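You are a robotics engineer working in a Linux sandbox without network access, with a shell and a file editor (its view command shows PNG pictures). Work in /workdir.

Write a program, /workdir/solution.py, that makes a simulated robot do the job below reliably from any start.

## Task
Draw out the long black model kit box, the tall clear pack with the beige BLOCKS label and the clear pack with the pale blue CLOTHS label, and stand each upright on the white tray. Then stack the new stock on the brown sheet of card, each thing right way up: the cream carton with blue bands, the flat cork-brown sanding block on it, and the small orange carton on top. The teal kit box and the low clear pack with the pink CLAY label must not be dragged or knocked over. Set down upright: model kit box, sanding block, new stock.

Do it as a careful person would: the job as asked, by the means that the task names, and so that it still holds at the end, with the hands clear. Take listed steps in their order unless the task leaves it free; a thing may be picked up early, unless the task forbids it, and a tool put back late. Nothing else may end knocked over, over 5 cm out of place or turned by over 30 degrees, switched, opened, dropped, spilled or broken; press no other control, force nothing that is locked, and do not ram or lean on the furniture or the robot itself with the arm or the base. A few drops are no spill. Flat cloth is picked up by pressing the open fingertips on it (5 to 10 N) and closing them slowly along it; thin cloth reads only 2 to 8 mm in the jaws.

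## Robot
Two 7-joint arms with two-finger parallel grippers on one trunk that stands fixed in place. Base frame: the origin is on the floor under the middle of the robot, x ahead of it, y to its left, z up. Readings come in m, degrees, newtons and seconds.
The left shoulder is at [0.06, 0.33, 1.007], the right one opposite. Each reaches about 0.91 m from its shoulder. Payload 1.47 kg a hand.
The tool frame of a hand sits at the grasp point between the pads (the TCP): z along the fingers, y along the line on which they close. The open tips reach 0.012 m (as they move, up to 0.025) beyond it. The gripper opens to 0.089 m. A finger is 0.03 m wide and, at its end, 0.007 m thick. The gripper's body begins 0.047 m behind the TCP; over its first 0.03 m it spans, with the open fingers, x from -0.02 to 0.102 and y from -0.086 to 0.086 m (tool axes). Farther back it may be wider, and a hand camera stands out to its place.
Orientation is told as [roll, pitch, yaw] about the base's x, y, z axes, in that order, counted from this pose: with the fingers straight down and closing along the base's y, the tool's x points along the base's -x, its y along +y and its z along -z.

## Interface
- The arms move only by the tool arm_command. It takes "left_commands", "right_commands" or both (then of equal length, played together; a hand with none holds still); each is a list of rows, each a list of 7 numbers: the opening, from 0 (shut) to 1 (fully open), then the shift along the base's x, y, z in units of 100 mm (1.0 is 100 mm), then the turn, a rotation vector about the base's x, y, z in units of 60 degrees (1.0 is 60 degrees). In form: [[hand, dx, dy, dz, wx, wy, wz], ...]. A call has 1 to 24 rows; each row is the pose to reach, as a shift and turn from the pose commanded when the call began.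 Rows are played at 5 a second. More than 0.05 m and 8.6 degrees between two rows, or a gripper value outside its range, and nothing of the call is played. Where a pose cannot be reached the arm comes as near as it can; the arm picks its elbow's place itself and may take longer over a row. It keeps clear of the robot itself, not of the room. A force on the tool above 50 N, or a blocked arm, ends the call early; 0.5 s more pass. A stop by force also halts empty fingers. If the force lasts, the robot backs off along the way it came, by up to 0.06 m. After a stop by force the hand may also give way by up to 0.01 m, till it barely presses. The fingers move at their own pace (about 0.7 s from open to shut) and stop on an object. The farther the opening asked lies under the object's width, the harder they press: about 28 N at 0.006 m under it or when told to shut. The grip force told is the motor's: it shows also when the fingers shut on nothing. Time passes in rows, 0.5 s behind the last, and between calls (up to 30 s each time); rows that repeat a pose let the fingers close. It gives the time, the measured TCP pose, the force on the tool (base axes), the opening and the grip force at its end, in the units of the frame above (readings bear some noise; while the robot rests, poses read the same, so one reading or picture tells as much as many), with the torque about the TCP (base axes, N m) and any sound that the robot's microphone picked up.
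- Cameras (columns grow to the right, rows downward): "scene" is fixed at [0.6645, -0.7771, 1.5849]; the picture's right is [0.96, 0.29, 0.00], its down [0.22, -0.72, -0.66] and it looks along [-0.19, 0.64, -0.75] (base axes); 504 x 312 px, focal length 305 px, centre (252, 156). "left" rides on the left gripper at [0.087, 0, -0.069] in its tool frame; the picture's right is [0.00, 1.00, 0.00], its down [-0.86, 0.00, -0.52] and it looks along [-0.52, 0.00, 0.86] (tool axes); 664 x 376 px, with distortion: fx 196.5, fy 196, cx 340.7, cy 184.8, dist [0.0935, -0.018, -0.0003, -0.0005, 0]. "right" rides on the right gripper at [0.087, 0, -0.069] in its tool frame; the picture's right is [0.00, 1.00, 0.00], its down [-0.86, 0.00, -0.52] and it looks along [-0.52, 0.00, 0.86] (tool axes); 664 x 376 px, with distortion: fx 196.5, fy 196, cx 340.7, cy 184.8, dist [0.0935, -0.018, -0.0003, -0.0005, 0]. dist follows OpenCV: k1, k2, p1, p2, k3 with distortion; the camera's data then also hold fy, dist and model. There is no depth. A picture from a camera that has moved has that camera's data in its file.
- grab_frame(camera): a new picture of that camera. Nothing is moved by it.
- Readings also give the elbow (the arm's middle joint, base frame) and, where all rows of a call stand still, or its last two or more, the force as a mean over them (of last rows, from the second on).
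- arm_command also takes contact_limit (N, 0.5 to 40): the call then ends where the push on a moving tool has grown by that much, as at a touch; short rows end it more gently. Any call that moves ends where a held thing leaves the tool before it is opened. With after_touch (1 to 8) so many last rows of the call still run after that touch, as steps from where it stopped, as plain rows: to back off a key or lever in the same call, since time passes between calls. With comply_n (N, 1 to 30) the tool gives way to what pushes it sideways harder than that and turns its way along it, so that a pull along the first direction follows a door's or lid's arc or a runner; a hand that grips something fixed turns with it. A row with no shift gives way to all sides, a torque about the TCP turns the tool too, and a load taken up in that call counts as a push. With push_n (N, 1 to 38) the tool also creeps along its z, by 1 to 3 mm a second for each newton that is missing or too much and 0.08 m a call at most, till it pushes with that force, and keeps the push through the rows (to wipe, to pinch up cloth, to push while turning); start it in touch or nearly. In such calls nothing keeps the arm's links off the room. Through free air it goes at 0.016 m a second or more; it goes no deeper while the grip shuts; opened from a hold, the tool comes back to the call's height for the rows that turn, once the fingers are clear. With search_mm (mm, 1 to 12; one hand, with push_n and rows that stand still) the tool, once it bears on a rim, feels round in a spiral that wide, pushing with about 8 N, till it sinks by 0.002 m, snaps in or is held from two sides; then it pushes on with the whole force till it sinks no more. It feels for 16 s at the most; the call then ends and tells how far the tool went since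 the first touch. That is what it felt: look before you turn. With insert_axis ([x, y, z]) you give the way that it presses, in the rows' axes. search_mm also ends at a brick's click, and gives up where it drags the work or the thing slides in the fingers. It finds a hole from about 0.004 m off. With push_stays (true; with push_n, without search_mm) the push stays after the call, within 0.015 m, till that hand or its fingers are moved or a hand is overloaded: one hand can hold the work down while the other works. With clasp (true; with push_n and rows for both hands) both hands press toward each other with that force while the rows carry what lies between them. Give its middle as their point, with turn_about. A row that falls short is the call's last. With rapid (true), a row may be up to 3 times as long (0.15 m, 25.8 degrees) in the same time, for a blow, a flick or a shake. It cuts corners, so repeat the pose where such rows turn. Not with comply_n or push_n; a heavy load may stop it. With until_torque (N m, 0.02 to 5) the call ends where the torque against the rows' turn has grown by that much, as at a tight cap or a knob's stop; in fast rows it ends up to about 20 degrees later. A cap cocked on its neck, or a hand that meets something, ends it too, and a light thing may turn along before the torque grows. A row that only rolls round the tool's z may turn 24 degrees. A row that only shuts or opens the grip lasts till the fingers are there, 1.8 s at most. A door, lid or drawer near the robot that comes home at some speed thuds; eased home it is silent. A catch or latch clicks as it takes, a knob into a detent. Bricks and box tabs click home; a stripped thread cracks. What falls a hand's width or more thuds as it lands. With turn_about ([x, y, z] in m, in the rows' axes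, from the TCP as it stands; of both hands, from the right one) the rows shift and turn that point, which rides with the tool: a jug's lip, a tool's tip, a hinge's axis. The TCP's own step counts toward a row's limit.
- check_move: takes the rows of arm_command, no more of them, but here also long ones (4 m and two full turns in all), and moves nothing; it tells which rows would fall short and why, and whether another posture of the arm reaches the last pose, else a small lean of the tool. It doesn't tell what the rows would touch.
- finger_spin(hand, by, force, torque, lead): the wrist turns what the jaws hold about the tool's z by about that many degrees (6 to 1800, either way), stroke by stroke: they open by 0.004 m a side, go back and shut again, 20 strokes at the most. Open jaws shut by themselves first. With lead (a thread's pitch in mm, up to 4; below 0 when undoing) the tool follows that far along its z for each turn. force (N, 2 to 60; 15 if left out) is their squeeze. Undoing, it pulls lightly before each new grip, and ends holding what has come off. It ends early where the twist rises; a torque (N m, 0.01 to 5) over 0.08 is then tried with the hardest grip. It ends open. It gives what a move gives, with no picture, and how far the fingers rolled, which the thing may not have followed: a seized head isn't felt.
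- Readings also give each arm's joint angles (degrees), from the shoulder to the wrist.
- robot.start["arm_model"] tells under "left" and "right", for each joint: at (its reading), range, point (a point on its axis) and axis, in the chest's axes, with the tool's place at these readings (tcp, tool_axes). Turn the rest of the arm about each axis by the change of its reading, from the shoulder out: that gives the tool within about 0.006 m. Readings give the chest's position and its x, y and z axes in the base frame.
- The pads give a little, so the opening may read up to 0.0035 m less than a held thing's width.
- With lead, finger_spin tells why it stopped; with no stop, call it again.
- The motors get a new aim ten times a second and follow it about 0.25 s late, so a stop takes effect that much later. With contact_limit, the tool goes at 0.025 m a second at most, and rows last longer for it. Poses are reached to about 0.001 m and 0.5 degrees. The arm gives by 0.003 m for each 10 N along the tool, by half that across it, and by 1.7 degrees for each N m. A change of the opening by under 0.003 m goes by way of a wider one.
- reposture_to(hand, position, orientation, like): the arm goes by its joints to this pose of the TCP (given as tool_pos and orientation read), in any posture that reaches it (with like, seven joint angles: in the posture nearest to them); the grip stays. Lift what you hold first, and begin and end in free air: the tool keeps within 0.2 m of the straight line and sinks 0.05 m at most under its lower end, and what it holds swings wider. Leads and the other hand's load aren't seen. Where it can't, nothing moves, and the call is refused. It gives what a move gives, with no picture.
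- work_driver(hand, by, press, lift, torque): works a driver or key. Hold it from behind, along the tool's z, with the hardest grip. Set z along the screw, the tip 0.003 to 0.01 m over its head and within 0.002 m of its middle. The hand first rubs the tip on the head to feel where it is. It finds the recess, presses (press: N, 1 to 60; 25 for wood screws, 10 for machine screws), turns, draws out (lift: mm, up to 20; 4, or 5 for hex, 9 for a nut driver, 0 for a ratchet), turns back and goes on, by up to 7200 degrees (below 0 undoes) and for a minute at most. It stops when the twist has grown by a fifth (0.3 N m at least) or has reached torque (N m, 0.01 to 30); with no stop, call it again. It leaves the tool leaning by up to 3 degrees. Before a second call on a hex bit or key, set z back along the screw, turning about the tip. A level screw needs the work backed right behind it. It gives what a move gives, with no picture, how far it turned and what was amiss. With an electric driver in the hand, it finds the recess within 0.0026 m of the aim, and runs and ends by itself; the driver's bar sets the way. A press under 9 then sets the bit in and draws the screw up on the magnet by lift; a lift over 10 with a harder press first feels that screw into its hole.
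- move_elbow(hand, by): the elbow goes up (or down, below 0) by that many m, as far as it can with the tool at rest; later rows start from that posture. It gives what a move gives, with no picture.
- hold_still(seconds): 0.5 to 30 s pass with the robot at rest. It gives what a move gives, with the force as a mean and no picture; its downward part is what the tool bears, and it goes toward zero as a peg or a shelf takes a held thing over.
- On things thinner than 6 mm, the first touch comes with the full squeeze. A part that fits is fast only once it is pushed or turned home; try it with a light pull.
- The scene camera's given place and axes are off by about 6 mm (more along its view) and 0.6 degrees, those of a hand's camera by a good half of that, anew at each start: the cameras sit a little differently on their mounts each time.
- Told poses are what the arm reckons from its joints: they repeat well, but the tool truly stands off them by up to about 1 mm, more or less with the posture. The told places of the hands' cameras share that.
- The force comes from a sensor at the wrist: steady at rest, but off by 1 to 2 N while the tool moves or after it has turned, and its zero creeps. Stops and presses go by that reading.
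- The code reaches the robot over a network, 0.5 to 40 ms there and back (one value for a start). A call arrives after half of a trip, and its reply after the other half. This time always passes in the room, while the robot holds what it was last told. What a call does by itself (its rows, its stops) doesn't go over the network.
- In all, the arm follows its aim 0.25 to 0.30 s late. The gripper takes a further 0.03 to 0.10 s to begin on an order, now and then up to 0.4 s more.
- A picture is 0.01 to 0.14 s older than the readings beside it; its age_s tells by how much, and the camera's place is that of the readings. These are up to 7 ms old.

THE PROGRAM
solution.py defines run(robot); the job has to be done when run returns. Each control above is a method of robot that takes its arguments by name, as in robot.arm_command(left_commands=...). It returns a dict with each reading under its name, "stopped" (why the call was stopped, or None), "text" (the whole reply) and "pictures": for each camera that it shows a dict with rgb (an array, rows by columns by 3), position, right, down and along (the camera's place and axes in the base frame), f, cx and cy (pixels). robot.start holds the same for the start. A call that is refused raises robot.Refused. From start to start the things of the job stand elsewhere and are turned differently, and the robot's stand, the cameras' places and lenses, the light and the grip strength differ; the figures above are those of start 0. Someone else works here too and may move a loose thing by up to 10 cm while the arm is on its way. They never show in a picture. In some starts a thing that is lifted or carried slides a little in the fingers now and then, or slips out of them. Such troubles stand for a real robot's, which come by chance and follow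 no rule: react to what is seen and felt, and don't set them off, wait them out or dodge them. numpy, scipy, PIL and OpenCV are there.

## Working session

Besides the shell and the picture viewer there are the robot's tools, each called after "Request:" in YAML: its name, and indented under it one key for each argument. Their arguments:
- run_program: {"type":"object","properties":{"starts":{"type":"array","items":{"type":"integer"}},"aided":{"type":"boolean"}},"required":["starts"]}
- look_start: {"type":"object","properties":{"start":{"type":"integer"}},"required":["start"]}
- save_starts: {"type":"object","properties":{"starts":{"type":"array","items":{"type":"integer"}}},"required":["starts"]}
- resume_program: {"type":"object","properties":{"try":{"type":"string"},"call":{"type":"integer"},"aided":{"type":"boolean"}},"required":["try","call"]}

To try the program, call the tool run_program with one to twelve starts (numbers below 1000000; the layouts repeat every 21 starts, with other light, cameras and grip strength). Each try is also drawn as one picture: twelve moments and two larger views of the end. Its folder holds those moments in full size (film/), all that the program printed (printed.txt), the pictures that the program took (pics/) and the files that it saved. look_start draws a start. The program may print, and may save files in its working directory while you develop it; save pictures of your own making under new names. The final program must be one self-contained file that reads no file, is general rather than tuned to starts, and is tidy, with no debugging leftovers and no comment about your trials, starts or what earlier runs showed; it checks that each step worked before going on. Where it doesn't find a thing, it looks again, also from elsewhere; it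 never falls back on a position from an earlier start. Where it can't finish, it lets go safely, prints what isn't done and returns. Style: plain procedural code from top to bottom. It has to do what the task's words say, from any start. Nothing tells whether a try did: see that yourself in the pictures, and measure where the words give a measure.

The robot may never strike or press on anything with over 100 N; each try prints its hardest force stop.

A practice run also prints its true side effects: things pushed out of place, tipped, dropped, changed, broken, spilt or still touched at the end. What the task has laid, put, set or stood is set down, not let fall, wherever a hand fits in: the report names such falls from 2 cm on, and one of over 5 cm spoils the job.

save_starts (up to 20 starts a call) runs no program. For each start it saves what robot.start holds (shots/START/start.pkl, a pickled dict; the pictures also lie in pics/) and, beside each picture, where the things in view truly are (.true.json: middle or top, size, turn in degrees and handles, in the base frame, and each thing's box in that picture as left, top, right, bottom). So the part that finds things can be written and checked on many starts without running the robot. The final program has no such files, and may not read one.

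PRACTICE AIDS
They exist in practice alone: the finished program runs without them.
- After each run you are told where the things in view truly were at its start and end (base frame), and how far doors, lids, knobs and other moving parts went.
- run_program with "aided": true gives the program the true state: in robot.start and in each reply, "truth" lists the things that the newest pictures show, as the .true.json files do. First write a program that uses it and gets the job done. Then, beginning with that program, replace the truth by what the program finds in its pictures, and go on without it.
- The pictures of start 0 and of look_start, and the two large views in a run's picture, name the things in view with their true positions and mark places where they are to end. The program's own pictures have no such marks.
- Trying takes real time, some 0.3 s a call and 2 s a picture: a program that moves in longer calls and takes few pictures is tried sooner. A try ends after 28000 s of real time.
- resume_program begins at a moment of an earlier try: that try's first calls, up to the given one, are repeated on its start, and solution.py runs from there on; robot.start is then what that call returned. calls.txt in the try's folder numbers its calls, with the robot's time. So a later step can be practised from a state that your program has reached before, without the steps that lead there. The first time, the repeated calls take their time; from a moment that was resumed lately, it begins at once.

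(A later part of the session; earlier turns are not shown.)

Request:
run_program:
  starts: [414,416,417,418,419,410]
  aided: true

```text
start 414: the program ran to its end; ended at 784 s after 389 calls; force stops 0; side effects: none; picture: runs/043_start414/film.png
truly, at the start (base frame, m): model kit box middle [0.47, 0.022, 0.892], turned -90.0 degrees; drying tray middle [0.51, -0.311, 0.806], turned 0.0 degrees; sanding block pack middle [0.455, -0.046, 0.859], turned -90.0 degrees; cloth pack middle [0.465, -0.106, 0.844], turned -90.0 degrees; putty box middle [0.465, 0.392, 0.838], turned -172.0 degrees; cardboard sheet middle [0.5, 0.0, 0.802], turned 0.0 degrees; sanding block middle [0.563, 0.213, 0.815], turned -165.0 degrees; sanding sponge pack middle [0.443, 0.484, 0.822], turned 103.0 degrees; model kit box middle [0.53, 0.105, 0.894], turned -90.0 degrees; clay pack middle [0.47, -0.165, 0.823], turned 0.0 degrees; cockpit print middle [0.74, -0.03, 0.918], turned -90.0 degrees
truly, at the end (base frame, m): model kit box middle [0.51, -0.374, 0.892], turned -90.0 degrees; drying tray middle [0.51, -0.311, 0.806], turned 0.0 degrees; sanding block pack middle [0.579, -0.239, 0.859], turned -90.0 degrees; cloth pack middle [0.439, -0.239, 0.844], turned -89.0 degrees; putty box middle [0.468, -0.038, 0.842], turned 0.0 degrees; cardboard sheet middle [0.5, 0.0, 0.802], turned 0.0 degrees; sanding block middle [0.467, -0.038, 0.895], turned 0.0 degrees; sanding sponge pack middle [0.467, -0.038, 0.932], turned 90.0 degrees; model kit box middle [0.53, 0.105, 0.894], turned -90.0 degrees; clay pack middle [0.47, -0.165, 0.823], turned 0.0 degrees; support raft middle [0.4, -0.55, 0.812], turned -90.0 degrees; printed hull middle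 [0.5, -0.6, 0.815], turned -90.0 degrees; printed cockpit middle [0.671, 0.471, 0.812], turned -90.0 degrees; masking tape middle [0.64, -0.575, 0.809], turned -90.0 degrees
truly, parts that move: curing chamber door turns from 0 (shut) to 115 (open) degrees: 0 at the start, 0 to 0 on the way, 0 at the end; kitchen scale tare button slides from 0 (shut) to 2 (open) mm: -0 at the start, -0 to -0 on the way, -0 at the end
leaned
The job is done.
EV blocks~35mm@ LEAN:blocks:e2:90:teal blocks^90/90 blocks~8mm@set_aside/put_down blocks^0/0 cream~21mm@ cork~12mm@ cream~85mm@ LEAN:cream:e2:90:cork cream^90/90 cream^90/90 cream^180/180 cream^90/90 cream^0/0 slide:cream:-27 cork~29mm@slide_clear cork cork~9mm@grasp cork cork~36mm@ LEAN:cork:e2:2:teal cork^0/2 | calls 389 real 1531

start 416: the program ran to its end; ended at 625 s after 310 calls; force stops 0; side effects: block pack tipped; picture: runs/043_start416/film.png
truly, at the start (base frame, m): model kit box middle [0.52, 0.022, 0.892], turned -90.0 degrees; drying tray middle [0.56, -0.311, 0.806], turned 0.0 degrees; sanding block pack middle [0.505, -0.046, 0.859], turned -90.0 degrees; cloth pack middle [0.515, -0.106, 0.844], turned -90.0 degrees; putty box middle [0.532, 0.257, 0.838], turned 85.0 degrees; cardboard sheet middle [0.55, 0.0, 0.802], turned 0.0 degrees; sanding block middle [0.638, 0.23, 0.815], turned -67.0 degrees; sanding sponge pack middle [0.472, 0.523, 0.822], turned -59.0 degrees; model kit box middle [0.58, 0.105, 0.894], turned -90.0 degrees; clay pack middle [0.52, -0.165, 0.823], turned 0.0 degrees; cockpit print middle [0.79, -0.03, 0.918], turned -90.0 degrees; support raft middle [0.45, -0.55, 0.812], turned -90.0 degrees
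truly, at the end (base frame, m): model kit box middle [0.559, -0.376, 0.892], turned -90.0 degrees; drying tray middle [0.56, -0.311, 0.806], turned 0.0 degrees; sanding block pack middle [0.49, -0.082, 0.844], turned 61.0 degrees; cloth pack middle [0.65, -0.081, 0.844], turned -30.0 degrees; putty box middle [0.532, 0.257, 0.838], turned 85.0 degrees; cardboard sheet middle [0.55, 0.0, 0.802], turned 0.0 degrees; sanding block middle [0.638, 0.23, 0.815], turned -67.0 degrees; sanding sponge pack middle [0.472, 0.523, 0.822], turned -59.0 degrees; model kit box middle [0.58, 0.105, 0.894], turned -90.0 degrees; clay pack middle [0.519, -0.169, 0.823], turned 0.0 degrees; support raft middle [0.45, -0.55, 0.812], turned -90.0 degrees; printed hull middle [0.55, -0.6, 0.815], turned -90.0 degrees
truly, parts that move: curing chamber door turns from 0 (shut) to 115 (open) degrees: 0 at the start, 0 to 0 on the way, 0 at the end; kitchen scale tare button slides from 0 (shut) to 2 (open) mm: -0 at the start, -0 to -0 on the way, -0 at the end
the right hand fell short of its goal
the CLOTHS pack slipped out of the fingers
the BLOCKS pack slipped out of the fingers
Not done: the BLOCKS pack on the tray; the CLOTHS pack on th
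EV blocks~6mm@ blocks~32mm@ blocks^90/90 thud@84 blocks^90/90 cloths^0/0 slide:cloths:-156 blocks^90/90 cloths^0/0 slide:cloths:-157 blocks^90/90 cloths^0/0 blocks~28mm@slide_clear blocks blocks^90/90 cloths^0/0 cloths^0/0 blocks^180/180 cloths^0/0 blocks^90/90 cloths^0/0 blocks^180/180 cloths^0/0 blocks^90/90 cloths^0/0 blocks^180/180 cloths^0/0 blocks^180/180 slide:blocks:-95 cloths^0/0 blocks^90/90 | calls 310 real 1220

start 417: the program ran to its end; ended at 453 s after 218 calls; force stops 0; side effects: none; picture: runs/043_start417/film.png
truly, at the start (base frame, m): model kit box middle [0.57, 0.022, 0.892], turned -90.0 degrees; drying tray middle [0.61, -0.311, 0.806], turned 0.0 degrees; sanding block pack middle [0.555, -0.046, 0.859], turned -90.0 degrees; cloth pack middle [0.565, -0.106, 0.844], turned -90.0 degrees; putty box middle [0.487, 0.254, 0.838], turned -9.0 degrees; cardboard sheet middle [0.6, 0.0, 0.802], turned 0.0 degrees; sanding block middle [0.672, 0.379, 0.815], turned 21.0 degrees; sanding sponge pack middle [0.486, 0.401, 0.822], turned -29.0 degrees; model kit box middle [0.63, 0.105, 0.894], turned -90.0 degrees; clay pack middle [0.57, -0.165, 0.823], turned 0.0 degrees
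truly, at the end (base frame, m): model kit box middle [0.61, -0.375, 0.892], turned -90.0 degrees; drying tray middle [0.61, -0.311, 0.806], turned 0.0 degrees; sanding block pack middle [0.68, -0.24, 0.859], turned -90.0 degrees; cloth pack middle [0.541, -0.263, 0.844], turned 0.0 degrees; putty box middle [0.566, -0.037, 0.842], turned 0.0 degrees; cardboard sheet middle [0.6, 0.0, 0.802], turned 0.0 degrees; sanding block middle [0.565, -0.038, 0.895], turned 0.0 degrees; sanding sponge pack middle [0.565, -0.038, 0.932], turned -90.0 degrees; model kit box middle [0.63, 0.105, 0.894], turned -90.0 degrees; clay pack middle [0.57, -0.165, 0.823], turned 0.0 degrees; support raft middle [0.5, -0.55, 0.812], turned -90.0 degrees
truly, parts that move: kitchen scale tare button slides from 0 (shut) to 2 (open) mm: -0 at the start, -0 to -0 on the way, -0 at the end; curing chamber door turns from 0 (shut) to 115 (open) degrees: 0 at the start, 0 to 0 on the way, 0 at the end
leaned
The job is done.
EV cloths~33mm@ LEAN:cloths:e2:0:teal cloths^0/0 cloths~30mm@slide_clear cloths cloths^0/0 cream~20mm@ LEAN:cream:e2:0:orange cream^0/0 slide:orange:10 | calls 218 real 959

start 418: the program ran to its end; ended at 547 s after 270 calls; force stops 0; side effects: none; picture: runs/043_start418/film.png
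truly, at the start (base frame, m): model kit box middle [0.47, 0.072, 0.892], turned -90.0 degrees; drying tray middle [0.51, -0.261, 0.806], turned 0.0 degrees; sanding block pack middle [0.592, -0.049, 0.859], turned -90.0 degrees; cloth pack middle [0.465, -0.056, 0.844], turned -90.0 degrees; putty box middle [0.481, 0.531, 0.838], turned -173.0 degrees; cardboard sheet middle [0.5, 0.05, 0.802], turned 0.0 degrees; sanding block middle [0.516, 0.332, 0.815], turned 150.0 degrees; sanding sponge pack middle [0.39, 0.283, 0.822], turned 7.0 degrees; model kit box middle [0.53, 0.155, 0.894], turned -90.0 degrees; clay pack middle [0.47, -0.118, 0.823], turned 0.0 degrees; cockpit print middle [0.74, 0.02, 0.918], turned -90.0 degrees; loaded build plate middle [0.74, 0.05, 0.856], turned -90.0 degrees; turret print middle [0.74, 0.082, 0.921], turned -90.0 degrees
truly, at the end (base frame, m): model kit box middle [0.508, -0.325, 0.892], turned -90.0 degrees; drying tray middle [0.51, -0.261, 0.806], turned 0.0 degrees; sanding block pack middle [0.58, -0.19, 0.859], turned 90.0 degrees; cloth pack middle [0.44, -0.19, 0.844], turned -89.0 degrees; putty box middle [0.463, 0.009, 0.842], turned -180.0 degrees; cardboard sheet middle [0.5, 0.05, 0.802], turned 0.0 degrees; sanding block middle [0.464, 0.009, 0.895], turned 180.0 degrees; sanding sponge pack middle [0.465, 0.009, 0.932], turned -90.0 degrees; model kit box middle [0.53, 0.154, 0.894], turned -91.0 degrees; clay pack middle [0.47, -0.118, 0.823], turned 0.0 degrees; support raft middle [0.4, -0.5, 0.812], turned -90.0 degrees; printed hull middle [0.5, -0.55, 0.815], turned -90.0 degrees; masking tape middle [0.64, -0.525, 0.809], turned -90.0 degrees; printed cockpit middle [0.67, 0.52, 0.812], turned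 -90.0 degrees
truly, parts that move: curing chamber door turns from 0 (shut) to 115 (open) degrees: 0 at the start, 0 to 0 on the way, 0 at the end; kitchen scale tare button slides from 0 (shut) to 2 (open) mm: -0 at the start, -0 to -0 on the way, -0 at the end
leaned
the orange carton slipped out of the fingers
The job is done.
EV slide:black:6 slide:blocks:6 blocks~6mm@ LEAN:blocks:e0:38:cloths blocks^39/38 blocks^0/0 slide:blocks:6 cork~29mm@ LEAN:cork:e2:2:teal cork^0/2 LEAN:orange:e2:41:teal orange^40/41 slide:orange:72 orange^0/0 slide:orange:-80 | calls 270 real 1101

start 419: the program ran to its end; ended at 467 s after 239 calls; force stops 0; side effects: none; picture: runs/043_start419/film.png
truly, at the start (base frame, m): model kit box middle [0.52, -0.028, 0.892], turned -90.0 degrees; drying tray middle [0.56, -0.361, 0.806], turned 0.0 degrees; sanding block pack middle [0.505, -0.096, 0.859], turned -90.0 degrees; cloth pack middle [0.515, -0.156, 0.844], turned -90.0 degrees; putty box middle [0.613, 0.342, 0.838], turned 34.0 degrees; cardboard sheet middle [0.55, -0.05, 0.802], turned 0.0 degrees; sanding block middle [0.61, 0.19, 0.815], turned -131.0 degrees; sanding sponge pack middle [0.562, 0.524, 0.822], turned -10.0 degrees; model kit box middle [0.58, 0.055, 0.894], turned -90.0 degrees; clay pack middle [0.52, -0.215, 0.823], turned 0.0 degrees; cockpit print middle [0.79, -0.08, 0.918], turned -90.0 degrees; loaded build plate middle [0.79, -0.05, 0.856], turned -90.0 degrees; turret print middle [0.79, -0.018, 0.921], turned -90.0 degrees
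truly, at the end (base frame, m): model kit box middle [0.559, -0.423, 0.892], turned -90.0 degrees; drying tray middle [0.56, -0.361, 0.806], turned 0.0 degrees; sanding block pack middle [0.63, -0.287, 0.859], turned -90.0 degrees; cloth pack middle [0.49, -0.309, 0.844], turned -180.0 degrees; putty box middle [0.517, -0.086, 0.842], turned 0.0 degrees; cardboard sheet middle [0.55, -0.05, 0.802], turned 0.0 degrees; sanding block middle [0.516, -0.087, 0.895], turned 180.0 degrees; sanding sponge pack middle [0.515, -0.087, 0.932], turned -90.0 degrees; model kit box middle [0.58, 0.052, 0.894], turned -89.0 degrees; clay pack middle [0.519, -0.216, 0.823], turned 0.0 degrees; support raft middle [0.45, -0.6, 0.812], turned -90.0 degrees; printed hull middle [0.55, -0.65, 0.815], turned -90.0 degrees
truly, parts that move: curing chamber door turns from 0 (shut) to 115 (open) degrees: 0 at the start, 0 to 0 on the way, 0 at the end
leaned
the sanding block slipped out of the fingers
the orange carton slipped out of the fingers
The job is done.
EV slide:blocks:6 cloths~25mm@ LEAN:cloths:e2:0:clay cloths^0/0 slide:cork:8 cork~25mm@ LEAN:cork:e2:2:teal cork^0/2 cork^0/0 slide:cork:-188 thud@204 orange^0/0 slide:orange:-230 | calls 239 real 960

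start 410: the program ran to its end; ended at 514 s after 261 calls; force stops 0; side effects: none; picture: runs/043_start410/film.png
truly, at the start (base frame, m): model kit box middle [0.57, -0.028, 0.892], turned -90.0 degrees; drying tray middle [0.61, -0.361, 0.806], turned 0.0 degrees; sanding block pack middle [0.555, -0.096, 0.859], turned -90.0 degrees; cloth pack middle [0.565, -0.156, 0.844], turned -90.0 degrees; putty box middle [0.537, 0.184, 0.838], turned 11.0 degrees; cardboard sheet middle [0.6, -0.05, 0.802], turned 0.0 degrees; sanding block middle [0.684, 0.274, 0.815], turned 67.0 degrees; sanding sponge pack middle [0.59, 0.469, 0.822], turned 121.0 degrees; model kit box middle [0.63, 0.055, 0.894], turned -90.0 degrees; clay pack middle [0.57, -0.215, 0.823], turned 0.0 degrees
truly, at the end (base frame, m): model kit box middle [0.608, -0.423, 0.892], turned -90.0 degrees; drying tray middle [0.61, -0.361, 0.806], turned 0.0 degrees; sanding block pack middle [0.679, -0.29, 0.859], turned -90.0 degrees; cloth pack middle [0.538, -0.31, 0.844], turned 180.0 degrees; putty box middle [0.566, -0.088, 0.842], turned 0.0 degrees; cardboard sheet middle [0.6, -0.05, 0.802], turned 0.0 degrees; sanding block middle [0.564, -0.088, 0.895], turned 0.0 degrees; sanding sponge pack middle [0.565, -0.089, 0.932], turned 90.0 degrees; model kit box middle [0.63, 0.055, 0.894], turned -90.0 degrees; clay pack middle [0.569, -0.217, 0.823], turned -2.0 degrees; support raft middle [0.5, -0.6, 0.812], turned -90.0 degrees; printed hull middle [0.6, -0.65, 0.815], turned -90.0 degrees
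truly, parts that move: curing chamber door turns from 0 (shut) to 115 (open) degrees: 0 at the start, 0 to 0 on the way, 0 at the end; kitchen scale tare button slides from 0 (shut) to 2 (open) mm: -0 at the start, -0 to -0 on the way, -0 at the end
the BLOCKS pack slipped out of the fingers
leaned
the cream carton slipped out of the fingers
The job is done.
EV blocks^0/0 slide:cloths:6 LEAN:cloths:e2:27:clay cloths^26/27 cloths^0/0 cream~7mm@grasp cream cream^0/0 slide:cream:-152 cork~19mm@ LEAN:cork:e2:0:orange cork^0/0 slide:cork:11 | calls 261 real 977
```

```bash
cd /workdir && grep -v "^      G \|^      V \|^      W \| shot " runs/043_start416/log.txt | cut -c1-200 | sed -n '50,$p' | grep -v "^    [0-9]* [0-9.]* [rl] \[[0-9.]*, [-0-9.]*, 1\.0[67]" | grep -v "^      T .*inhand" | head -150
```

```text
    46 110.7 r [0.5331, -0.3758, 0.9986] [0.1, 0.0, 179.9] F [0.3, 0.0, -3.5] [0.01, 0.12, 0.0] g 0.0753 24.2 
  lower
    47 114.3 r [0.5341, -0.3757, 0.9454] [0.0, 0.2, -179.6] F [0.2, -0.1, -2.4] [0.04, -0.1, 0.0] g 0.0753 24.3 stopped in row 16 (right hand): the force on the tool changed by as much as
  release
    48 115.3 r [0.5335, -0.3751, 0.9453] [-0.2, -0.3, -179.6] F [0.0, 0.1, 0.0] [-0.01, 0.0, 0.0] g 0.0887 0.1 
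    49 117.2 r [0.5331, -0.3754, 1.035] [-0.2, -0.3, -179.6] F [0.0, 0.1, 0.0] [-0.01, 0.0, 0.0] g 0.0887 0.1 
advance blocks
 grasp blocks
    52 121.7 r [0.5048, -0.0475, 1.0595] [-0.1, -0.2, 179.7] F [0.0, -0.3, 0.2] [0.04, 0.01, 0.0] g 0.0747 0.0 
    53 123.0 r [0.5054, -0.0478, 0.9693] [0.3, 0.1, 179.7] F [0.2, -0.3, 0.2] [0.05, 0.04, 0.0] g 0.0747 0.1 
    55 124.4 r [0.5049, -0.0511, 0.9486] [-0.2, 0.3, -179.8] F [-0.2, -0.2, 0.3] [0.03, -0.03, 0.0] g 0.0747 0.1 
    56 126.9 r [0.5054, -0.0511, 0.9142] [-0.2, 0.0, 179.9] F [-0.1, 0.1, -0.3] [-0.02, -0.01, 0.0] g 0.0747 0.0 
    58 128.1 r [0.5059, -0.0482, 0.9139] [0.2, -0.3, 179.5] F [0.1, 0.1, -0.3] [-0.02, 0.01, 0.0] g 0.0747 0.0 
    59 129.1 r [0.506, -0.0482, 0.9141] [0.2, -0.3, 179.5] F [0.2, 0.3, 0.0] [-0.05, 0.04, 0.01] g 0.0555 3.5 
    60 130.0 r [0.506, -0.0481, 0.9141] [0.2, -0.3, 179.5] F [0.2, 0.2, 0.0] [-0.03, 0.04, -0.01] g 0.0555 14.9 
    61 131.8 r [0.5057, -0.0316, 0.9218] [0.2, -0.3, 179.5] F [0.2, 0.2, -1.5] [-0.03, 0.04, -0.01] g 0.0552 15.6 
    62 134.7 r [0.5056, -0.0319, 1.1818] [0.2, -0.3, 179.5] F [-0.2, 0.3, -2.0] [-0.05, -0.03, -0.01] g 0.0552 15.5 
    63 138.7 r [0.511, -0.0285, 1.1817] [-32.0, 21.0, -114.7] F [-0.5, 0.3, -1.0] [-0.1, -0.08, -0.07] g 0.0552 15.1 
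    64 141.8 r [0.5105, -0.0279, 0.9029] [-44.3, 0.0, -116.8] F [-0.7, 0.5, -1.5] [-0.07, -0.07, 0.0] g 0.0552 15.7 
    65 142.7 r [0.5108, -0.0282, 0.903] [-44.2, 0.0, -116.8] F [-0.5, 0.4, -0.4] [-0.06, -0.03, 0.01] g 0.0747 0.0 
      T blocks [0.481, -0.014, 0.861] 63.0 49
    66 144.8 r [0.5694, -0.0585, 0.9689] [-44.4, 0.1, -116.9] F [-0.7, 0.6, -0.9] [-0.03, 0.03, 0.01] g 0.0747 0.0  ('right hand out of reach, approached as far as the arm can', 'row 7 (row 7: the arm
      T blocks [0.491, -0.016, 0.831] 12.0 90
    67 145.6 r [0.5693, -0.0586, 0.9689] [-44.5, 0.0, -116.9] F [-0.7, 0.4, -0.1] [-0.05, -0.03, 0.0] g 0.0747 0.1  ('right hand out of reach, approached as far as the arm can', 'row 1 (row 1: the arm
## Looking again: the right hand fell short of its goal
 review
      U blocks [0.92, -0.39, 0.0] true tilt 90
advance blocks
 grasp cloths
    75 161.9 r [0.5153, -0.1082, 1.0595] [0.1, -0.3, -179.4] F [0.3, 0.0, -0.5] [0.0, 0.04, 0.0] g 0.0797 0.0 
    76 163.5 r [0.5147, -0.1074, 0.9389] [-0.2, -0.2, -179.4] F [0.3, 0.0, -0.5] [-0.01, 0.05, 0.01] g 0.0797 0.1 
    78 164.9 r [0.5149, -0.1088, 0.9191] [0.1, 0.2, -179.9] F [0.2, 0.1, -0.4] [-0.02, 0.04, 0.01] g 0.0797 0.1 
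    79 167.4 r [0.5149, -0.1083, 0.8869] [0.1, 0.2, -179.4] F [0.2, -0.1, 0.2] [0.01, 0.03, 0.0] g 0.0797 0.1 
    81 168.7 r [0.515, -0.1082, 0.8873] [0.1, 0.2, -179.4] F [0.3, 0.0, 0.5] [0.02, 0.03, 0.01] g 0.0601 2.9 
      T blocks [0.491, -0.016, 0.831] 3.0 90
      T cloths [0.515, -0.108, 0.844] 1.0 0
    82 169.6 r [0.5151, -0.1082, 0.8873] [0.1, 0.2, -179.4] F [-0.4, -0.3, 2.7] [0.0, 0.02, 0.0] g 0.0601 15.8 
      T blocks [0.491, -0.016, 0.831] -13.0 90
 set_aside
      R [0.649, -0.082, 0.844] [[0.49, 0.87, 0.0], [-0.87, 0.49, 0.0], [0.0, 0.0, 1.0]]
  put_down
    83 171.7 r [0.5151, -0.1089, 0.8945] [0.1, 0.2, -179.4] F [0.0, 0.0, -1.3] [-0.01, 0.0, -0.01] g 0.0601 16.0 
      T blocks [0.491, -0.016, 0.831] 13.0 90
    84 174.7 r [0.5151, -0.109, 1.0426] [0.1, 0.2, -179.4] F [0.0, 0.0, 0.1] [0.0, 0.0, 0.0] g 0.0552 0.0 stopped in row 7 (right hand): the held thing left the tool; the commanded  ('heard', 'thud')
      T blocks [0.491, -0.014, 0.831] 13.0 90
      T clay [0.52, -0.169, 0.823] 0.0 6
## Looking again: the CLOTHS pack slipped out of the fingers
 review
    85 175.7 r [0.5154, -0.1088, 1.0598] [0.1, 0.2, -179.4] F [0.0, 0.0, 0.0] [0.01, 0.01, -0.01] g 0.0803 0.2 
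      U blocks [0.93, -0.37, 0.0] true tilt 90
      U cloths [0.0, 0.0, 1.0] true tilt 0
advance blocks
 grasp cloths
    93 190.8 r [0.5164, -0.111, 0.9383] [0.1, 0.1, -179.9] F [-0.1, 0.0, 0.1] [-0.01, -0.01, 0.0] g 0.0803 0.1 
    95 192.3 r [0.5169, -0.109, 0.9194] [0.1, 0.1, -179.8] F [0.0, -0.1, 0.3] [0.0, 0.0, 0.01] g 0.0803 0.1 
    96 194.8 r [0.5166, -0.1101, 0.8866] [0.1, 0.1, -179.8] F [0.0, 0.1, -0.1] [0.0, 0.0, 0.01] g 0.0803 0.1 
    98 196.2 r [0.5165, -0.1099, 0.8871] [-0.2, -0.1, -179.8] F [0.4, -0.1, 0.3] [0.04, 0.04, 0.0] g 0.0601 4.5 
      T blocks [0.491, -0.014, 0.831] 20.0 90
    99 197.1 r [0.5162, -0.1099, 0.8871] [-0.2, -0.1, -179.8] F [0.0, 0.0, 0.1] [0.03, 0.03, 0.01] g 0.0601 16.0 
      T blocks [0.491, -0.014, 0.831] 5.0 90
 set_aside
      R [0.649, -0.082, 0.844] [[0.5, 0.87, 0.0], [-0.87, 0.5, 0.0], [0.0, 0.0, 1.0]]
  put_down
    100 199.3 r [0.5166, -0.1106, 0.8947] [-0.2, -0.1, -179.8] F [0.2, 0.0, -1.4] [0.0, 0.04, -0.01] g 0.0601 15.8 
      T blocks [0.491, -0.014, 0.831] 12.0 90
    101 201.6 r [0.5165, -0.1104, 1.0427] [-0.2, 0.1, -179.8] F [0.1, 0.0, -0.3] [0.0, 0.01, 0.0] g 0.0552 0.0 stopped in row 7 (right hand): the held thing left the tool; the commanded 
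## Looking again: the CLOTHS pack slipped out of the fingers
 review
      U blocks [0.93, -0.37, 0.0] true tilt 90
      U cloths [0.0, 0.0, 1.0] true tilt 0
advance blocks
 grasp cloths
    109 218.4 r [0.5169, -0.1135, 1.0596] [-0.2, -0.2, 179.8] F [-0.2, 0.3, 0.2] [-0.04, -0.02, 0.0] g 0.0803 0.1 
    110 219.9 r [0.5165, -0.114, 0.9388] [0.2, 0.0, 179.8] F [0.0, 0.0, -0.2] [0.0, 0.0, 0.0] g 0.0803 0.0 
    112 221.4 r [0.517, -0.1146, 0.9192] [0.2, 0.0, 179.8] F [0.2, 0.2, 0.1] [-0.04, 0.04, -0.01] g 0.0803 0.0 
    113 223.9 r [0.5168, -0.1142, 0.8867] [-0.2, 0.2, 179.8] F [-0.1, -0.1, -0.1] [0.02, -0.01, 0.01] g 0.0803 0.2 
    115 225.1 r [0.5173, -0.1105, 0.887] [-0.1, -0.1, 179.6] F [-0.1, -0.2, 0.1] [0.04, -0.01, 0.01] g 0.0803 0.1 
    116 226.1 r [0.517, -0.1108, 0.887] [-0.2, -0.1, 179.6] F [-0.2, -0.4, 0.2] [0.02, 0.02, 0.01] g 0.0601 4.0 
      T blocks [0.491, -0.014, 0.831] 4.0 90
    117 227.0 r [0.517, -0.1108, 0.887] [-0.2, -0.1, 179.6] F [-0.1, -0.1, 0.1] [0.01, 0.0, 0.0] g 0.0601 15.5 
 set_aside
      R [0.649, -0.082, 0.844] [[0.5, 0.86, 0.0], [-0.86, 0.5, 0.0], [0.0, 0.0, 1.0]]
  put_down
    118 229.0 r [0.5173, -0.1109, 0.8945] [-0.2, -0.1, 179.6] F [-0.1, 0.2, -1.5] [-0.02, -0.02, 0.01] g 0.0601 15.7 
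      T blocks [0.491, -0.014, 0.831] 12.0 90
    119 231.0 r [0.5173, -0.1116, 1.0424] [-0.1, -0.1, 179.6] F [-0.1, -0.1, -1.4] [0.02, -0.02, 0.01] g 0.0601 15.5 
    120 233.5 r [0.6488, -0.0813, 1.0414] [1.8, 2.3, -120.2] F [-0.1, -0.3, -1.1] [0.05, -0.02, -0.01] g 0.0601 15.6 
    121 235.0 r [0.6498, -0.0816, 0.9702] [0.1, -0.1, -120.3] F [0.1, -0.1, -1.0] [0.03, 0.0, -0.01] g 0.0601 15.2 
   lower
    122 240.0 r [0.6494, -0.0814, 0.8905] [0.1, -0.2, -120.3] F [0.3, 0.0, 0.0] [-0.06, 0.08, 0.01] g 0.0601 15.6 stopped in row 23 (right hand): the force on the tool changed by as much as
      T blocks [0.491, -0.014, 0.831] -1.0 90
   release
    123 241.1 r [0.6494, -0.0815, 0.8905] [0.1, -0.1, -120.3] F [0.1, 0.1, 0.0] [-0.01, 0.0, 0.0] g 0.0797 0.0 
      T blocks [0.491, -0.014, 0.831] 13.0 90
    124 242.7 r [0.649, -0.0815, 0.9393] [0.1, -0.1, -120.3] F [0.1, -0.1, 0.0] [0.01, 0.02, -0.01] g 0.0797 0.0 
   review
    125 244.0 r [0.6492, -0.0819, 1.0504] [0.1, 0.2, -120.3] F [0.0, 0.1, 0.0] [-0.02, -0.01, 0.0] g 0.0797 0.1 
    126 244.9 r [0.6492, -0.0816, 1.0593] [1.8, 2.4, -120.2] F [0.1, -0.1, -0.1] [0.01, 0.01, 0.0] g 0.0797 0.0 
      U blocks [-0.93, 0.37, -0.0] true tilt 90
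      U cloths [0.0, 0.0, 1.0] true tilt 0
advance blocks
 slide_clear blocks
    134 260.6 r [0.5026, 0.0141, 1.0595] [0.1, -23.8, 83.1] F [-0.4, 0.2, -0.2] [-0.02, -0.05, -0.04] g 0.0443 0.0 
    135 262.2 r [0.5025, 0.0135, 0.9161] [0.1, -23.8, 83.1] F [-0.5, 0.1, 0.2] [-0.03, -0.06, -0.04] g 0.0443 0.1 
    137 265.0 r [0.502, 0.0151, 0.8865] [0.0, -24.1, 83.2] F [-0.1, 0.1, 0.5] [0.01, 0.02, 0.01] g 0.0443 0.2 stopped in row 10 (right hand): the force on the tool changed by as much as
      T blocks [0.491, -0.014, 0.831] -13.0 90
    138 265.9 r [0.5033, 0.0158, 0.8865] [0.0, -24.2, 83.1] F [-1.1, -2.0, 6.0] [-0.03, 0.1, 0.03] g 0.045 0.9 
      T blocks [0.492, -0.013, 0.831] 12.0 90
    139 268.1 r [0.4924, -0.0113, 0.8862] [-0.4, -24.4, 83.2] F [1.6, 2.8, 11.3] [0.02, 0.09, -0.03] g 0.0453 1.7 
      T blocks [0.483, -0.04, 0.831] 88.0 90
   review
    140 269.8 r [0.4899, -0.0143, 1.0514] [-0.1, -23.9, 83.1] F [0.1, -0.1, -0.2] [0.02, 0.01, -0.01] g 0.0443 0.0 
      T blocks [0.479, -0.043, 0.831] 53.0 90
      U blocks [-0.93, 0.36, -0.0] true tilt 90
      U cloths [0.0, 0.0, 1.0] true tilt 0
advance blocks
 grasp blocks
    149 288.7 r [0.4814, -0.0472, 0.9137] [0.0, -35.2, -21.4] F [1.1, -0.9, -0.3] [0.1, 0.06, 0.02] g 0.0883 0.0 
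    151 291.2 r [0.4821, -0.0447, 0.8943] [-0.5, -35.1, -20.7] F [0.9, -1.1, -0.4] [0.12, 0.03, 0.03] g 0.0883 0.0 
    152 294.5 r [0.482, -0.0456, 0.8434] [-0.1, -34.9, -21.2] F [0.1, -0.1, 0.1] [0.02, 0.02, 0.01] g 0.0883 0.0 
    154 295.7 r [0.4802, -0.0479, 0.8433] [0.5, -35.0, -22.0] F [0.1, 0.1, 0.0] [-0.01, 0.02, -0.01] g 0.0883 0.2 
    155 296.6 r [0.4802, -0.0476, 0.8437] [0.6, -35.0, -22.0] F [0.2, 0.4, 1.0] [0.04, -0.02, -0.02] g 0.08 3.5 
      T blocks [0.478, -0.046, 0.831] -30.0 90
    156 297.3 r [0.4809, -0.0481, 0.8439] [0.6, -35.0, -22.0] F [-0.7, 0.2, 2.0] [0.01, -0.14, 0.01] g 0.08 15.8 
      T blocks [0.479, -0.047, 0.832] -90.0 90
 set_aside
      R [0.489, -0.042, 0.859] [[0.81, -0.59, -0.0], [0.59, 0.81, 0.0], [0.0, -0.0, 1.0]]
  put_down
    157 300.1 r [0.4804, -0.0559, 0.8504] [0.5, -35.0, -22.0] F [0.1, 0.0, -1.4] [-0.02, 0.01, -0.01] g 0.08 15.8 
    158 302.5 r [0.4806, -0.0561, 1.0407] [0.6, -35.0, -22.0] F [0.1, 0.0, -1.3] [-0.02, 0.0, -0.01] g 0.08 15.5 
    159 307.8 r [0.4817, -0.0529, 1.0402] [0.0, 44.9, -113.9] F [0.0, 0.3, -0.7] [-0.09, 0.05, -0.04] g 0.08 15.8 
    160 309.3 r [0.4818, -0.0511, 1.0401] [0.5, 54.8, -126.0] F [0.1, -0.3, -0.2] [-0.08, 0.12, -0.01] g 0.08 15.6 
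    161 311.1 r [0.4827, -0.0524, 0.9395] [-0.5, 55.0, -127.1] F [0.0, -0.1, -0.3] [-0.09, 0.1, -0.03] g 0.08 16.1 
   lower
    162 316.3 r [0.4817, -0.0511, 0.8571] [-0.3, 55.1, -126.5] F [-0.4, 0.2, 0.2] [-0.01, -0.06, 0.0] g 0.08 15.9 stopped in row 24 (right hand): the force on the tool changed by as much as
   release
    163 317.2 r [0.4817, -0.051, 0.8571] [-0.3, 55.1, -126.5] F [-0.1, 0.2, -0.1] [-0.01, -0.01, -0.02] g 0.0887 0.1 
      T blocks [0.49, -0.04, 0.859] 144.0 180
    164 319.6 r [0.4812, -0.0513, 0.9692] [-0.2, 55.1, -126.5] F [0.0, 0.0, -0.1] [0.0, 0.01, 0.0] g 0.0887 0.1 
   review
    165 320.9 r [0.4818, -0.0515, 1.0595] [-0.2, 55.1, -126.4] F [-0.2, 0.1, -0.1] [0.01, -0.02, -0.02] g 0.0887 0.0 
      U cloths [0.0, 0.0, 1.0] true tilt 0
      U blocks [-0.0, -0.0, -1.0] true tilt 180
advance blocks
 grasp blocks
    172 335.5 r [0.5068, -0.0542, 1.0596] [0.0, 45.0, -36.8] F [-0.9, 0.3, -0.1] [-0.02, -0.07, -0.05] g 0.0747 0.1 
    173 336.8 r [0.5075, -0.0544, 0.9694] [0.0, 45.1, -36.8] F [-0.5, 0.3, -0.3] [-0.02, -0.01, -0.02] g 0.0747 0.1 
    175 338.3 r [0.5085, -0.0537, 0.9494] [0.0, 45.1, -36.8] F [-0.7, 0.2, -0.2] [-0.02, -0.04, -0.06] g 0.0747 0.0 
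    176 342.8 r [0.5077, -0.0538, 0.8771] [0.0, 45.1, -36.9] F [0.0, 0.0, 0.1] [0.0, -0.01, 0.0] g 0.0747 0.1 
    178 344.8 r [0.5077, -0.0535, 0.8776] [0.1, 44.5, -36.8] F [-0.1, 0.0, 0.1] [0.01, -0.02, -0.01] g 0.0561 8.3 
```

View /workdir/runs/043_start416/film.png

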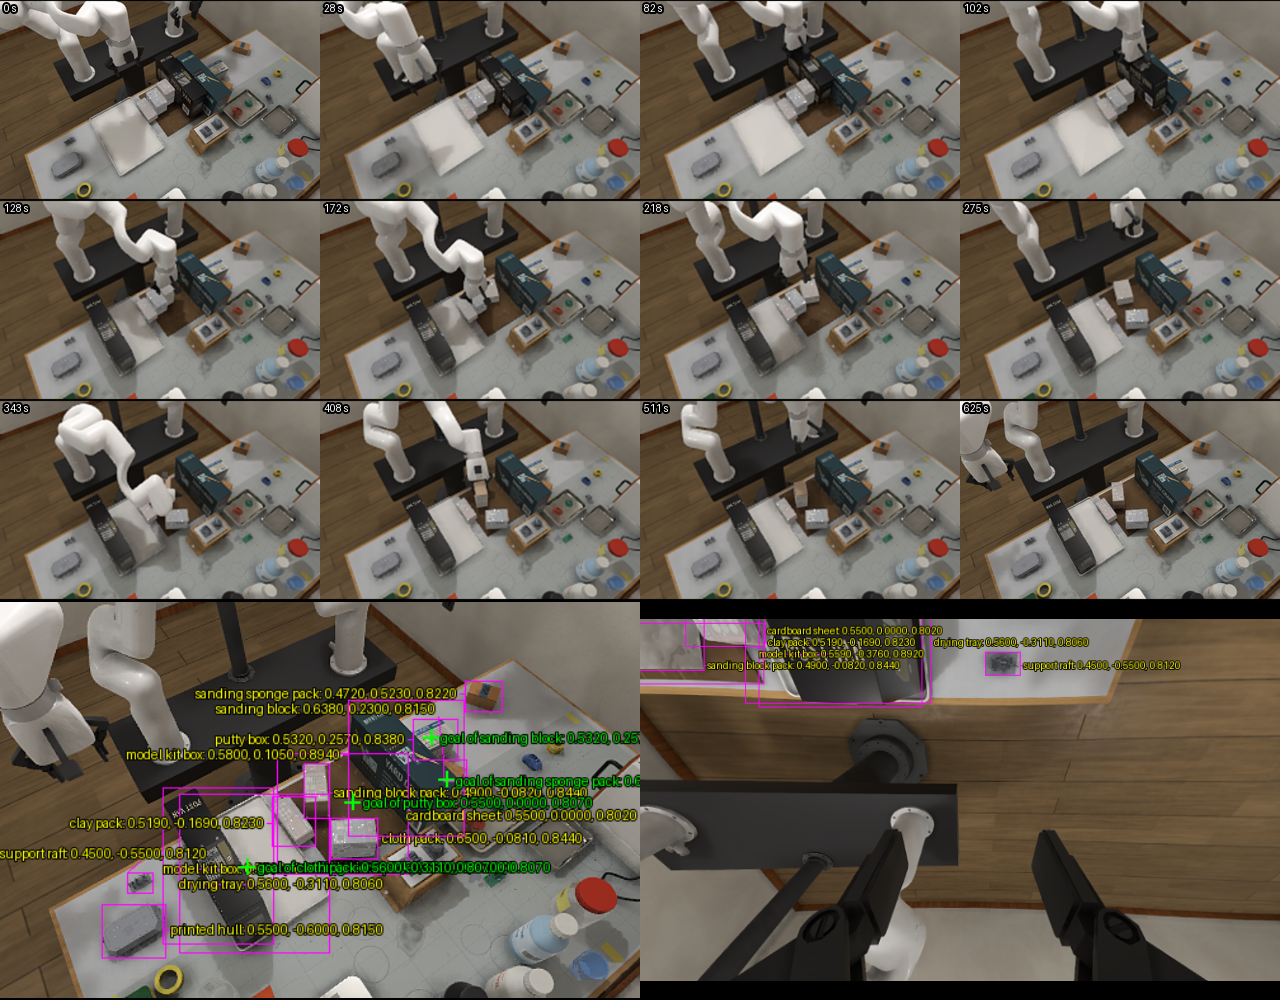

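```bash
cd /workdir && grep -n "^def " dev/p2_vision.py && sed -n '/^def top_patterns/,$p' dev/p2_vision.py; grep "U blocks\|^##\|^ grasp\|^ slide\|^      R " runs/043_start416/log.txt | cut -c1-150; cat dev/spy.py | head -120; ls dev
```

```text
4:def make_view(hand, picture, tool_p, tool_R, gap):
26:def unmasked(view, shape, parts):
34:def between_fingers(view):
39:def grain(tone):
46:def camera(view, error=None):
51:def project(view, points, error=None, clip=True):
68:def sample(image, pixels):
74:def level_grid(middle, half, height, cell):
82:def hidden(view, points, boxes):
96:def edge_pieces(view, box, others):
138:def edge_profiles(view, pieces, span):
152:def nearest_edges(view, pieces, span):
163:def fit(box, views, others, freedom=LEVEL, axes=np.eye(3), spans=(0.008, 0.005, 0.003, 0.002)):
199:def likeness(name, rgb):
217:def least_likeness(name):
222:def face_colours(view, box, others):
242:def blue_share(rgb):
246:def edge_agreement(box, views, others):
260:def colour_agreement(box, views, others):
275:def sightings(name, axes, floor, middle, half, views, others, count):
316:def rough_agreement(box, places, view):
329:def leanings(name, middle, half, views, others):
345:def best_of(guesses, views, others, freedom=LEVEL):
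353:def measured(box, views, others):
359:def best_shifted(box, shifts, view, others, freedom, axes):
367:def top_patterns(box, views, others, border):
380:def with_true_top(box, known, views, others):
391:def rays(view, pixels, error):
401:def match_spots(views, middle):
427:def ray_misses(pair, error):
436:def calibrate(hand, pairs, views=(), boxes=()):
def top_patterns(box, views, others, border):
    """The fine print within a border on the box's top, from each view that shows all of it, the best view first."""
    grid = box["p"] + level_grid((0, 0), box["size"] / 2 - border, box["size"][2] / 2, 0.001) @ box["R"].T
    found = []
    for view in views:
        pixels = project(view, grid)
        area = face_colours(view, box, others).get((2, 1), (None, 0))[1]
        if area > 300 and sample(view["free"], pixels).all() and not hidden(view, grid, others).any():
            tone = np.log(sample(view["rgb"], pixels) + 5)
            found.append((area, cv2.GaussianBlur(tone, (0, 0), 1.2) - cv2.GaussianBlur(tone, (0, 0), 5)))
    return [fine for _, fine in sorted(found, key=lambda entry: -entry[0])]


def with_true_top(box, known, views, others):
    """The box, or the same turned over, whichever has the known print on its top rather than underneath."""
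    ways = [box, dict(box, R=box["R"] @ turn("x", 180))]
    matches = [max((cv2.matchTemplate(seen, turned, cv2.TM_CCOEFF_NORMED).max()
                    for seen in top_patterns(way, views, others, 0.004) for turned in (known, cv2.flip(known, -1))),
                   default=DOUBTFUL) for way in ways]
    return ways[np.argmax(matches)]


# ---------------------------------------------------------------- camera mounts

def rays(view, pixels, error):
    """The camera's place and the directions in which it sees these pixels."""
    (fx, fy), (cx, cy) = view["focus"], view["centre"]
    lens = np.array([[fx, 0, cx], [0, fy, cy], [0, 0, 1]])
    flat = cv2.undistortPoints(pixels[:, None].astype(float), lens, np.array(view["dist"]))[:, 0]
    eye, axes = camera(view, error)
    way = np.c_[flat, np.ones(len(flat))] @ axes
    return eye, way / np.linalg.norm(way, axis=1, keepdims=True)


def match_spots(views, middle):
    """Pairs of pixels that show the same spot in two of the views."""
    grid = level_grid(middle, (0.45, 0.55), BENCH, 0.0012)
    sift = cv2.SIFT_create(1500, contrastThreshold=0.02)
    found = []
    for view in views:
        pixels = project(view, grid).astype(np.float32)
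        grey = np.clip(sample(view["rgb"].mean(2), pixels), 0, 255).astype(np.uint8)
        mask = cv2.erode(sample(view["free"], pixels), np.ones((11, 11), np.uint8))
        keys, looks = sift.detectAndCompute(grey, mask)
        if len(keys) > 10:
            spots = sample(pixels, np.array([key.pt for key in keys]))
            found.append((view, spots, np.array([key.angle for key in keys]), looks))
    pairs = []
    for (a, spots_a, angles_a, looks_a), (b, spots_b, angles_b, looks_b) in itertools.combinations(found, 2):
        good = np.array([(m.queryIdx, m.trainIdx) for m, n in cv2.BFMatcher().knnMatch(looks_a, looks_b, 2)
                         if m.distance < 0.8 * n.distance
                         and abs((angles_a[m.queryIdx] - angles_b[m.trainIdx] + 180) % 360 - 180) < 20])
        if len(good) > 5:
            pair = (a, spots_a[good[:, 0]], b, spots_b[good[:, 1]])
            near = np.abs(ray_misses(pair, np.zeros(6))) < 14
            if near.sum() > 5:
                pairs.append((a, pair[1][near], b, pair[3][near]))
    return pairs


def ray_misses(pair, error):
    """By how many pixels the rays to matched spots miss each other."""
    eye_a, way_a = rays(pair[0], pair[1], error)
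    eye_b, way_b = rays(pair[2], pair[3], error)
    side_a, side_b = np.cross(eye_b - eye_a, way_a), np.cross(eye_b - eye_a, way_b)
    spread = np.sqrt((side_a ** 2).sum(1) + (side_b ** 2).sum(1))
    return pair[0]["focus"][0] * (side_a * way_b).sum(1) / spread


def calibrate(hand, pairs, views=(), boxes=()):
    """Find how the camera sits on its mount, from spots matched between views with the hand turned
    differently and from the edges of boxes whose heights are known."""
    marks = []
    for view, (index, box) in itertools.product(views, enumerate(boxes)):
        pieces = edge_pieces(view, box, [other for other in boxes if other is not box and other["name"] not in FLAT])
        if pieces is not None:
            miss, clear = nearest_edges(view, pieces, 3.0)
            arms = pieces["points"] @ box["R"].T
            seen_at = project(view, box["p"] + arms) + miss[:, None] * pieces["across"]
            marks.append((view, index, arms, seen_at, 0.7 * np.sqrt(clear)[:, None] * pieces["across"]))
    usual = np.repeat([0.004, np.radians(0.4)], 3)

    def misses(x):
        error, shifts = x[:6] * usual, x[6:].reshape(-1, 3) * 0.01
        parts = [ray_misses(pair, error) for pair in pairs] + [0.3 * x]
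        for view, index, arms, seen_at, across in marks:
            dx, dy, yaw = shifts[index]
            points = boxes[index]["p"] + (dx, dy, 0) + arms @ spin(10 * yaw * UP).T
            parts.append(((project(view, points, error) - seen_at) * across).sum(1))
        return np.concatenate(parts)

    x = np.r_[mount[hand] / usual, np.zeros(3 * len(boxes))]
    for tolerance in (2.0, 0.5):
        x = least_squares(misses, x, loss="cauchy", f_scale=tolerance, ftol=1e-4).x
    mount[hand] = x[:6] * usual
 grasp black
 grasp black
 grasp blocks
## Looking again: the right hand fell short of its goal
      U blocks [0.92, -0.39, 0.0] true tilt 90
 grasp cloths
      R [0.649, -0.082, 0.844] [[0.49, 0.87, 0.0], [-0.87, 0.49, 0.0], [0.0, 0.0, 1.0]]
## Looking again: the CLOTHS pack slipped out of the fingers
      U blocks [0.93, -0.37, 0.0] true tilt 90
 grasp cloths
      R [0.649, -0.082, 0.844] [[0.5, 0.87, 0.0], [-0.87, 0.5, 0.0], [0.0, 0.0, 1.0]]
## Looking again: the CLOTHS pack slipped out of the fingers
      U blocks [0.93, -0.37, 0.0] true tilt 90
 grasp cloths
      R [0.649, -0.082, 0.844] [[0.5, 0.86, 0.0], [-0.86, 0.5, 0.0], [0.0, 0.0, 1.0]]
      U blocks [-0.93, 0.37, -0.0] true tilt 90
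 slide_clear blocks
      U blocks [-0.93, 0.36, -0.0] true tilt 90
 grasp blocks
      R [0.489, -0.042, 0.859] [[0.81, -0.59, -0.0], [0.59, 0.81, 0.0], [0.0, -0.0, 1.0]]
      U blocks [-0.0, -0.0, -1.0] true tilt 180
 grasp blocks
      R [0.499, -0.072, 0.844] [[0.0, 0.0, 1.0], [0.6, 0.8, 0.0], [-0.8, 0.6, 0.0]]
      U blocks [0.79, -0.61, -0.0] true tilt 90
 grasp blocks
      R [0.499, -0.072, 0.859] [[-0.92, 0.39, -0.0], [-0.39, -0.92, -0.0], [-0.0, -0.0, 1.0]]
      U blocks [0.0, 0.0, -1.0] true tilt 180
 grasp blocks
      R [0.5, -0.072, 0.844] [[-0.0, -0.0, 1.0], [0.63, 0.78, 0.0], [-0.78, 0.63, 0.0]]
      U blocks [0.78, -0.63, -0.0] true tilt 90
 grasp blocks
      R [0.5, -0.072, 0.859] [[-0.91, 0.41, -0.0], [-0.41, -0.91, -0.0], [0.0, -0.0, 1.0]]
      U blocks [0.0, 0.0, -1.0] true tilt 180
 grasp blocks
      R [0.49, -0.252, 0.844] [[0.0, -0.0, 1.0], [-0.09, 1.0, 0.0], [-1.0, -0.09, 0.0]]
## Looking again: the BLOCKS pack slipped out of the fingers
      U blocks [-0.0, -0.0, -1.0] true tilt 180
 grasp blocks
      R [0.489, -0.082, 0.844] [[-0.0, -0.0, 1.0], [0.48, 0.87, -0.0], [-0.87, 0.48, 0.0]]
      U blocks [-0.87, 0.48, 0.0] true tilt 90
## Not done: the BLOCKS pack on the tray; the CLOTHS pack on the tray; the cream carton on the card; the sanding block on the cream carton; the orange


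# ================================================================ development harness
import builtins as _b, pickle as _pk, time as _tm, traceback as _tb
_log=open('log.txt','w'); _T={}; _H={}; _shots=[]; _ev=[]; _stack=[]
def _say(*a): _b.print(*a,file=_log,flush=True)
_seen=set()
def print(*a):
    _say('##',*a); t=' '.join(map(str,a)).replace('Looking again: ','')[:60]
    if t not in _seen: _b.print(t)
    _seen.add(t)
_N={'drying tray':'tray','sanding block pack':'blocks','cloth pack':'cloths','putty box':'cream','cardboard sheet':'card','sanding block':'cork','sanding sponge pack':'orange','clay pack':'clay'}
def _absorb(r):
    for t in r.get('truth') or []:
        n=_N.get(t['name'])
        if t['name']=='model kit box': n='teal' if 'size' in t and abs(min(t['size'])-0.084)<0.003 and abs(t['size'][2]-.181)<.003 else 'black'
        if not n or 'centre' not in t: continue
        new=dict(p=np.array(t['centre']),yaw=t.get('yaw',0)+(90 if n in('black','teal','blocks','cloths','orange') else 0),tilt=t.get('tilt',0))
        if n in _T:
            d=np.linalg.norm(_T[n]['p']-new['p']); held=[h for h in load if load[h]['name']==n]
            if d>0.0015 or abs((_T[n]['yaw']-new['yaw']+180)%360-180)>1.5 or abs(_T[n]['tilt']-new['tilt'])>1.5:
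                rel=''
                if held and held[0]+'_tool_pos' in r:
                    h=held[0]; R=turn('xyz',r[h+'_orientation'])@np.diag([-1,1,-1]); rel=('inhand',((new['p']-r[h+'_tool_pos'])@R*1000).round().tolist(),'est',(load[h]['p']*1000).round().tolist())
                _say('      T',n,t['centre'],new['yaw'],new['tilt'],*rel)
                if rel and abs(rel[1][2]-_H.get(n,rel[3][2]))>5 and rel[1][2]<110: _ev.append(f"slide:{n}:{rel[1][2]-_H.get(n,rel[3][2]):.0f}")
                if rel: _H[n]=rel[1][2]
                elif not held: _H.pop(n,0)
                if not held and d>0.006: _ev.append(f"{n}~{d*1000:.0f}mm@{'/'.join(_stack[1:3])}")
        _T[n]=new
def _err(b):
    t=_T.get(b['name'])
    if t is None: return b['p'].round(3).tolist(),round(np.degrees(np.arctan2(b['R'][1,0],b['R'][0,0]))),b['R'][2].round().tolist()
    return ((b['p']-t['p'])*1000).round().astype(int).tolist(),round(float((np.degrees(np.arctan2(b['R'][1,0],b['R'][0,0]))-t['yaw']+90)%180-90),1)
class _Spy:
    def __init__(s,r): s.r=r; s.start=r.start; s.Refused=r.Refused; s.n=0; _absorb(r.start)
    def __getattr__(s,m):
        def f(**k):
            s.n+=1; r=getattr(s.r,m)(**k)
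            if m=='grab_frame':
                c=k['camera']; _absorb(r)
                _shots.append(dict(tag='/'.join(_stack),n=s.n,cam=c,pic=r['pictures'][c],truth=r.get('truth'),T=dict(_T),world={n:dict(b) for n,b in world.items()},load=dict(load),mount=dict(mount),read={k:v for k,v in reading.items() if k not in('pictures','truth','text','arm_model')}))
                _say('   ',s.n,'shot',len(_shots)-1,c)
            elif m=='arm_command':
                h='left' if 'left_commands' in k else 'right'
                _say('   ',s.n,r['t'],h[0],r[h+'_tool_pos'],r[h+'_orientation'],'F',r[h+'_ft_force'],r[h+'_ft_torque'],'g',r[h+'_finger_gap'],r[h+'_finger_force'],(r['stopped'] or '')[:75],*[(a,v) for a,v in r.items() if not a.startswith(('left_','right_','chest','stop')) and 'joints allow' not in a and a not in('text','t','truth','pictures')])
                if r.get('heard'): _ev.append(f"{r['heard']}@{s.n}")
                _absorb(r)
            else: _say('   ',s.n,m,str(r.get('text'))[:300])
            return r
        return f
def _wrap(name,after=None):
    g=globals().get(name)
    if g is None: return
    def f(*a,**k):
        lab=name+''.join(' '+x for x in a if isinstance(x,str) and x not in('left','right'))
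        if not after: _say(' '*len(_stack)+lab)
        _stack.append(lab)
        try: r=g(*a,**k)
        finally: _stack.pop()
        if after: after(lab,r,a)
        return r
    globals()[name]=f
def _box(lab,r,a): _say('      V',lab,*(() if r is None else (r['name'],round(r.get('score',-1),2),*_err(r))))
def _all(lab,r,a): _say('      W',lab,*[(n,*_err(b)) for n,b in world.items()])
for _n in('advance','grasp','draw_out','put_down','lower','release','slide_clear','search_bench','review','set_aside'): _wrap(_n)
for _n in('sought_near','search','best_shifted'): _wrap(_n,_box)
for _n in('survey','review'): _wrap(_n,_all)
_wrap('choose_grip',lambda l,r,a:_say('      G',a[1]['name'],r and (r['p'].round(3).tolist(),r['R'][:,2].round(2).tolist(),r['gap'],r['width'])))
_wrap('choose_place',lambda l,r,a:_say('      P',r['p'].round(3).tolist(),r['R'][:,0].round(2).tolist(),'load',*[((b['p']*1000).round().tolist(),b['R'][:,2].round(3).tolist()) for b in load.values()]))
_wrap('with_true_top',lambda l,r,a:(_say('      U',r['name'],r['R'][:,2].round(2).tolist(),'true tilt',_T.get(r['name'],{}).get('tilt')),_ev.append(f"{r['name']}^{np.degrees(np.arccos(np.clip(r['R'][2,2],-1,1))):.0f}/{_T.get(r['name'],{}).get('tilt')}")))
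_wrap('choose_rest',lambda l,r,a:_say('      R',r['p'].round(3).tolist(),r['R'].T.round(2).tolist()))
_run=run
def run(robot):
    t=_tm.time(); s=_Spy(robot)
    try: _run(s)
    except Exception: _say(_tb.format_exc()); raise
    finally:
        _pk.dump(_shots,open('shots.pkl','wb')); _b.print('EV',*_ev,'| calls',s.n,'real',round(_tm.time()-t))
aided.py
base.py
build.sh
data.py
data2.py
drop.py
dropk.py
edit.py
layouts.py
lint.py
list.py
mounts.pkl
mounts_true.pkl
p1_head.py
p2_vision.py
p3_motion.py
quiet.py
spy.py
t1.py
t77.py
tat.py
tbetween.py
tcal.py
tcheck.py
tcol.py
tdet.py
tdown.py
telbow.py
tfaces.py
tfit.py
tflat.py
thand.py
tlat.py
tlean.py
tlying.py
tmc.py
tnear.py
tone.py
tplan.py
tprint.py
trev.py
tscores.py
tsize.py
tslides.py
tsurvey.py
ttip.py
x_drag.py
x_fall.py
x_joints.py
x_lean.py
x_lift.py
x_look.py
x_resume.py
x_stuck.py
```

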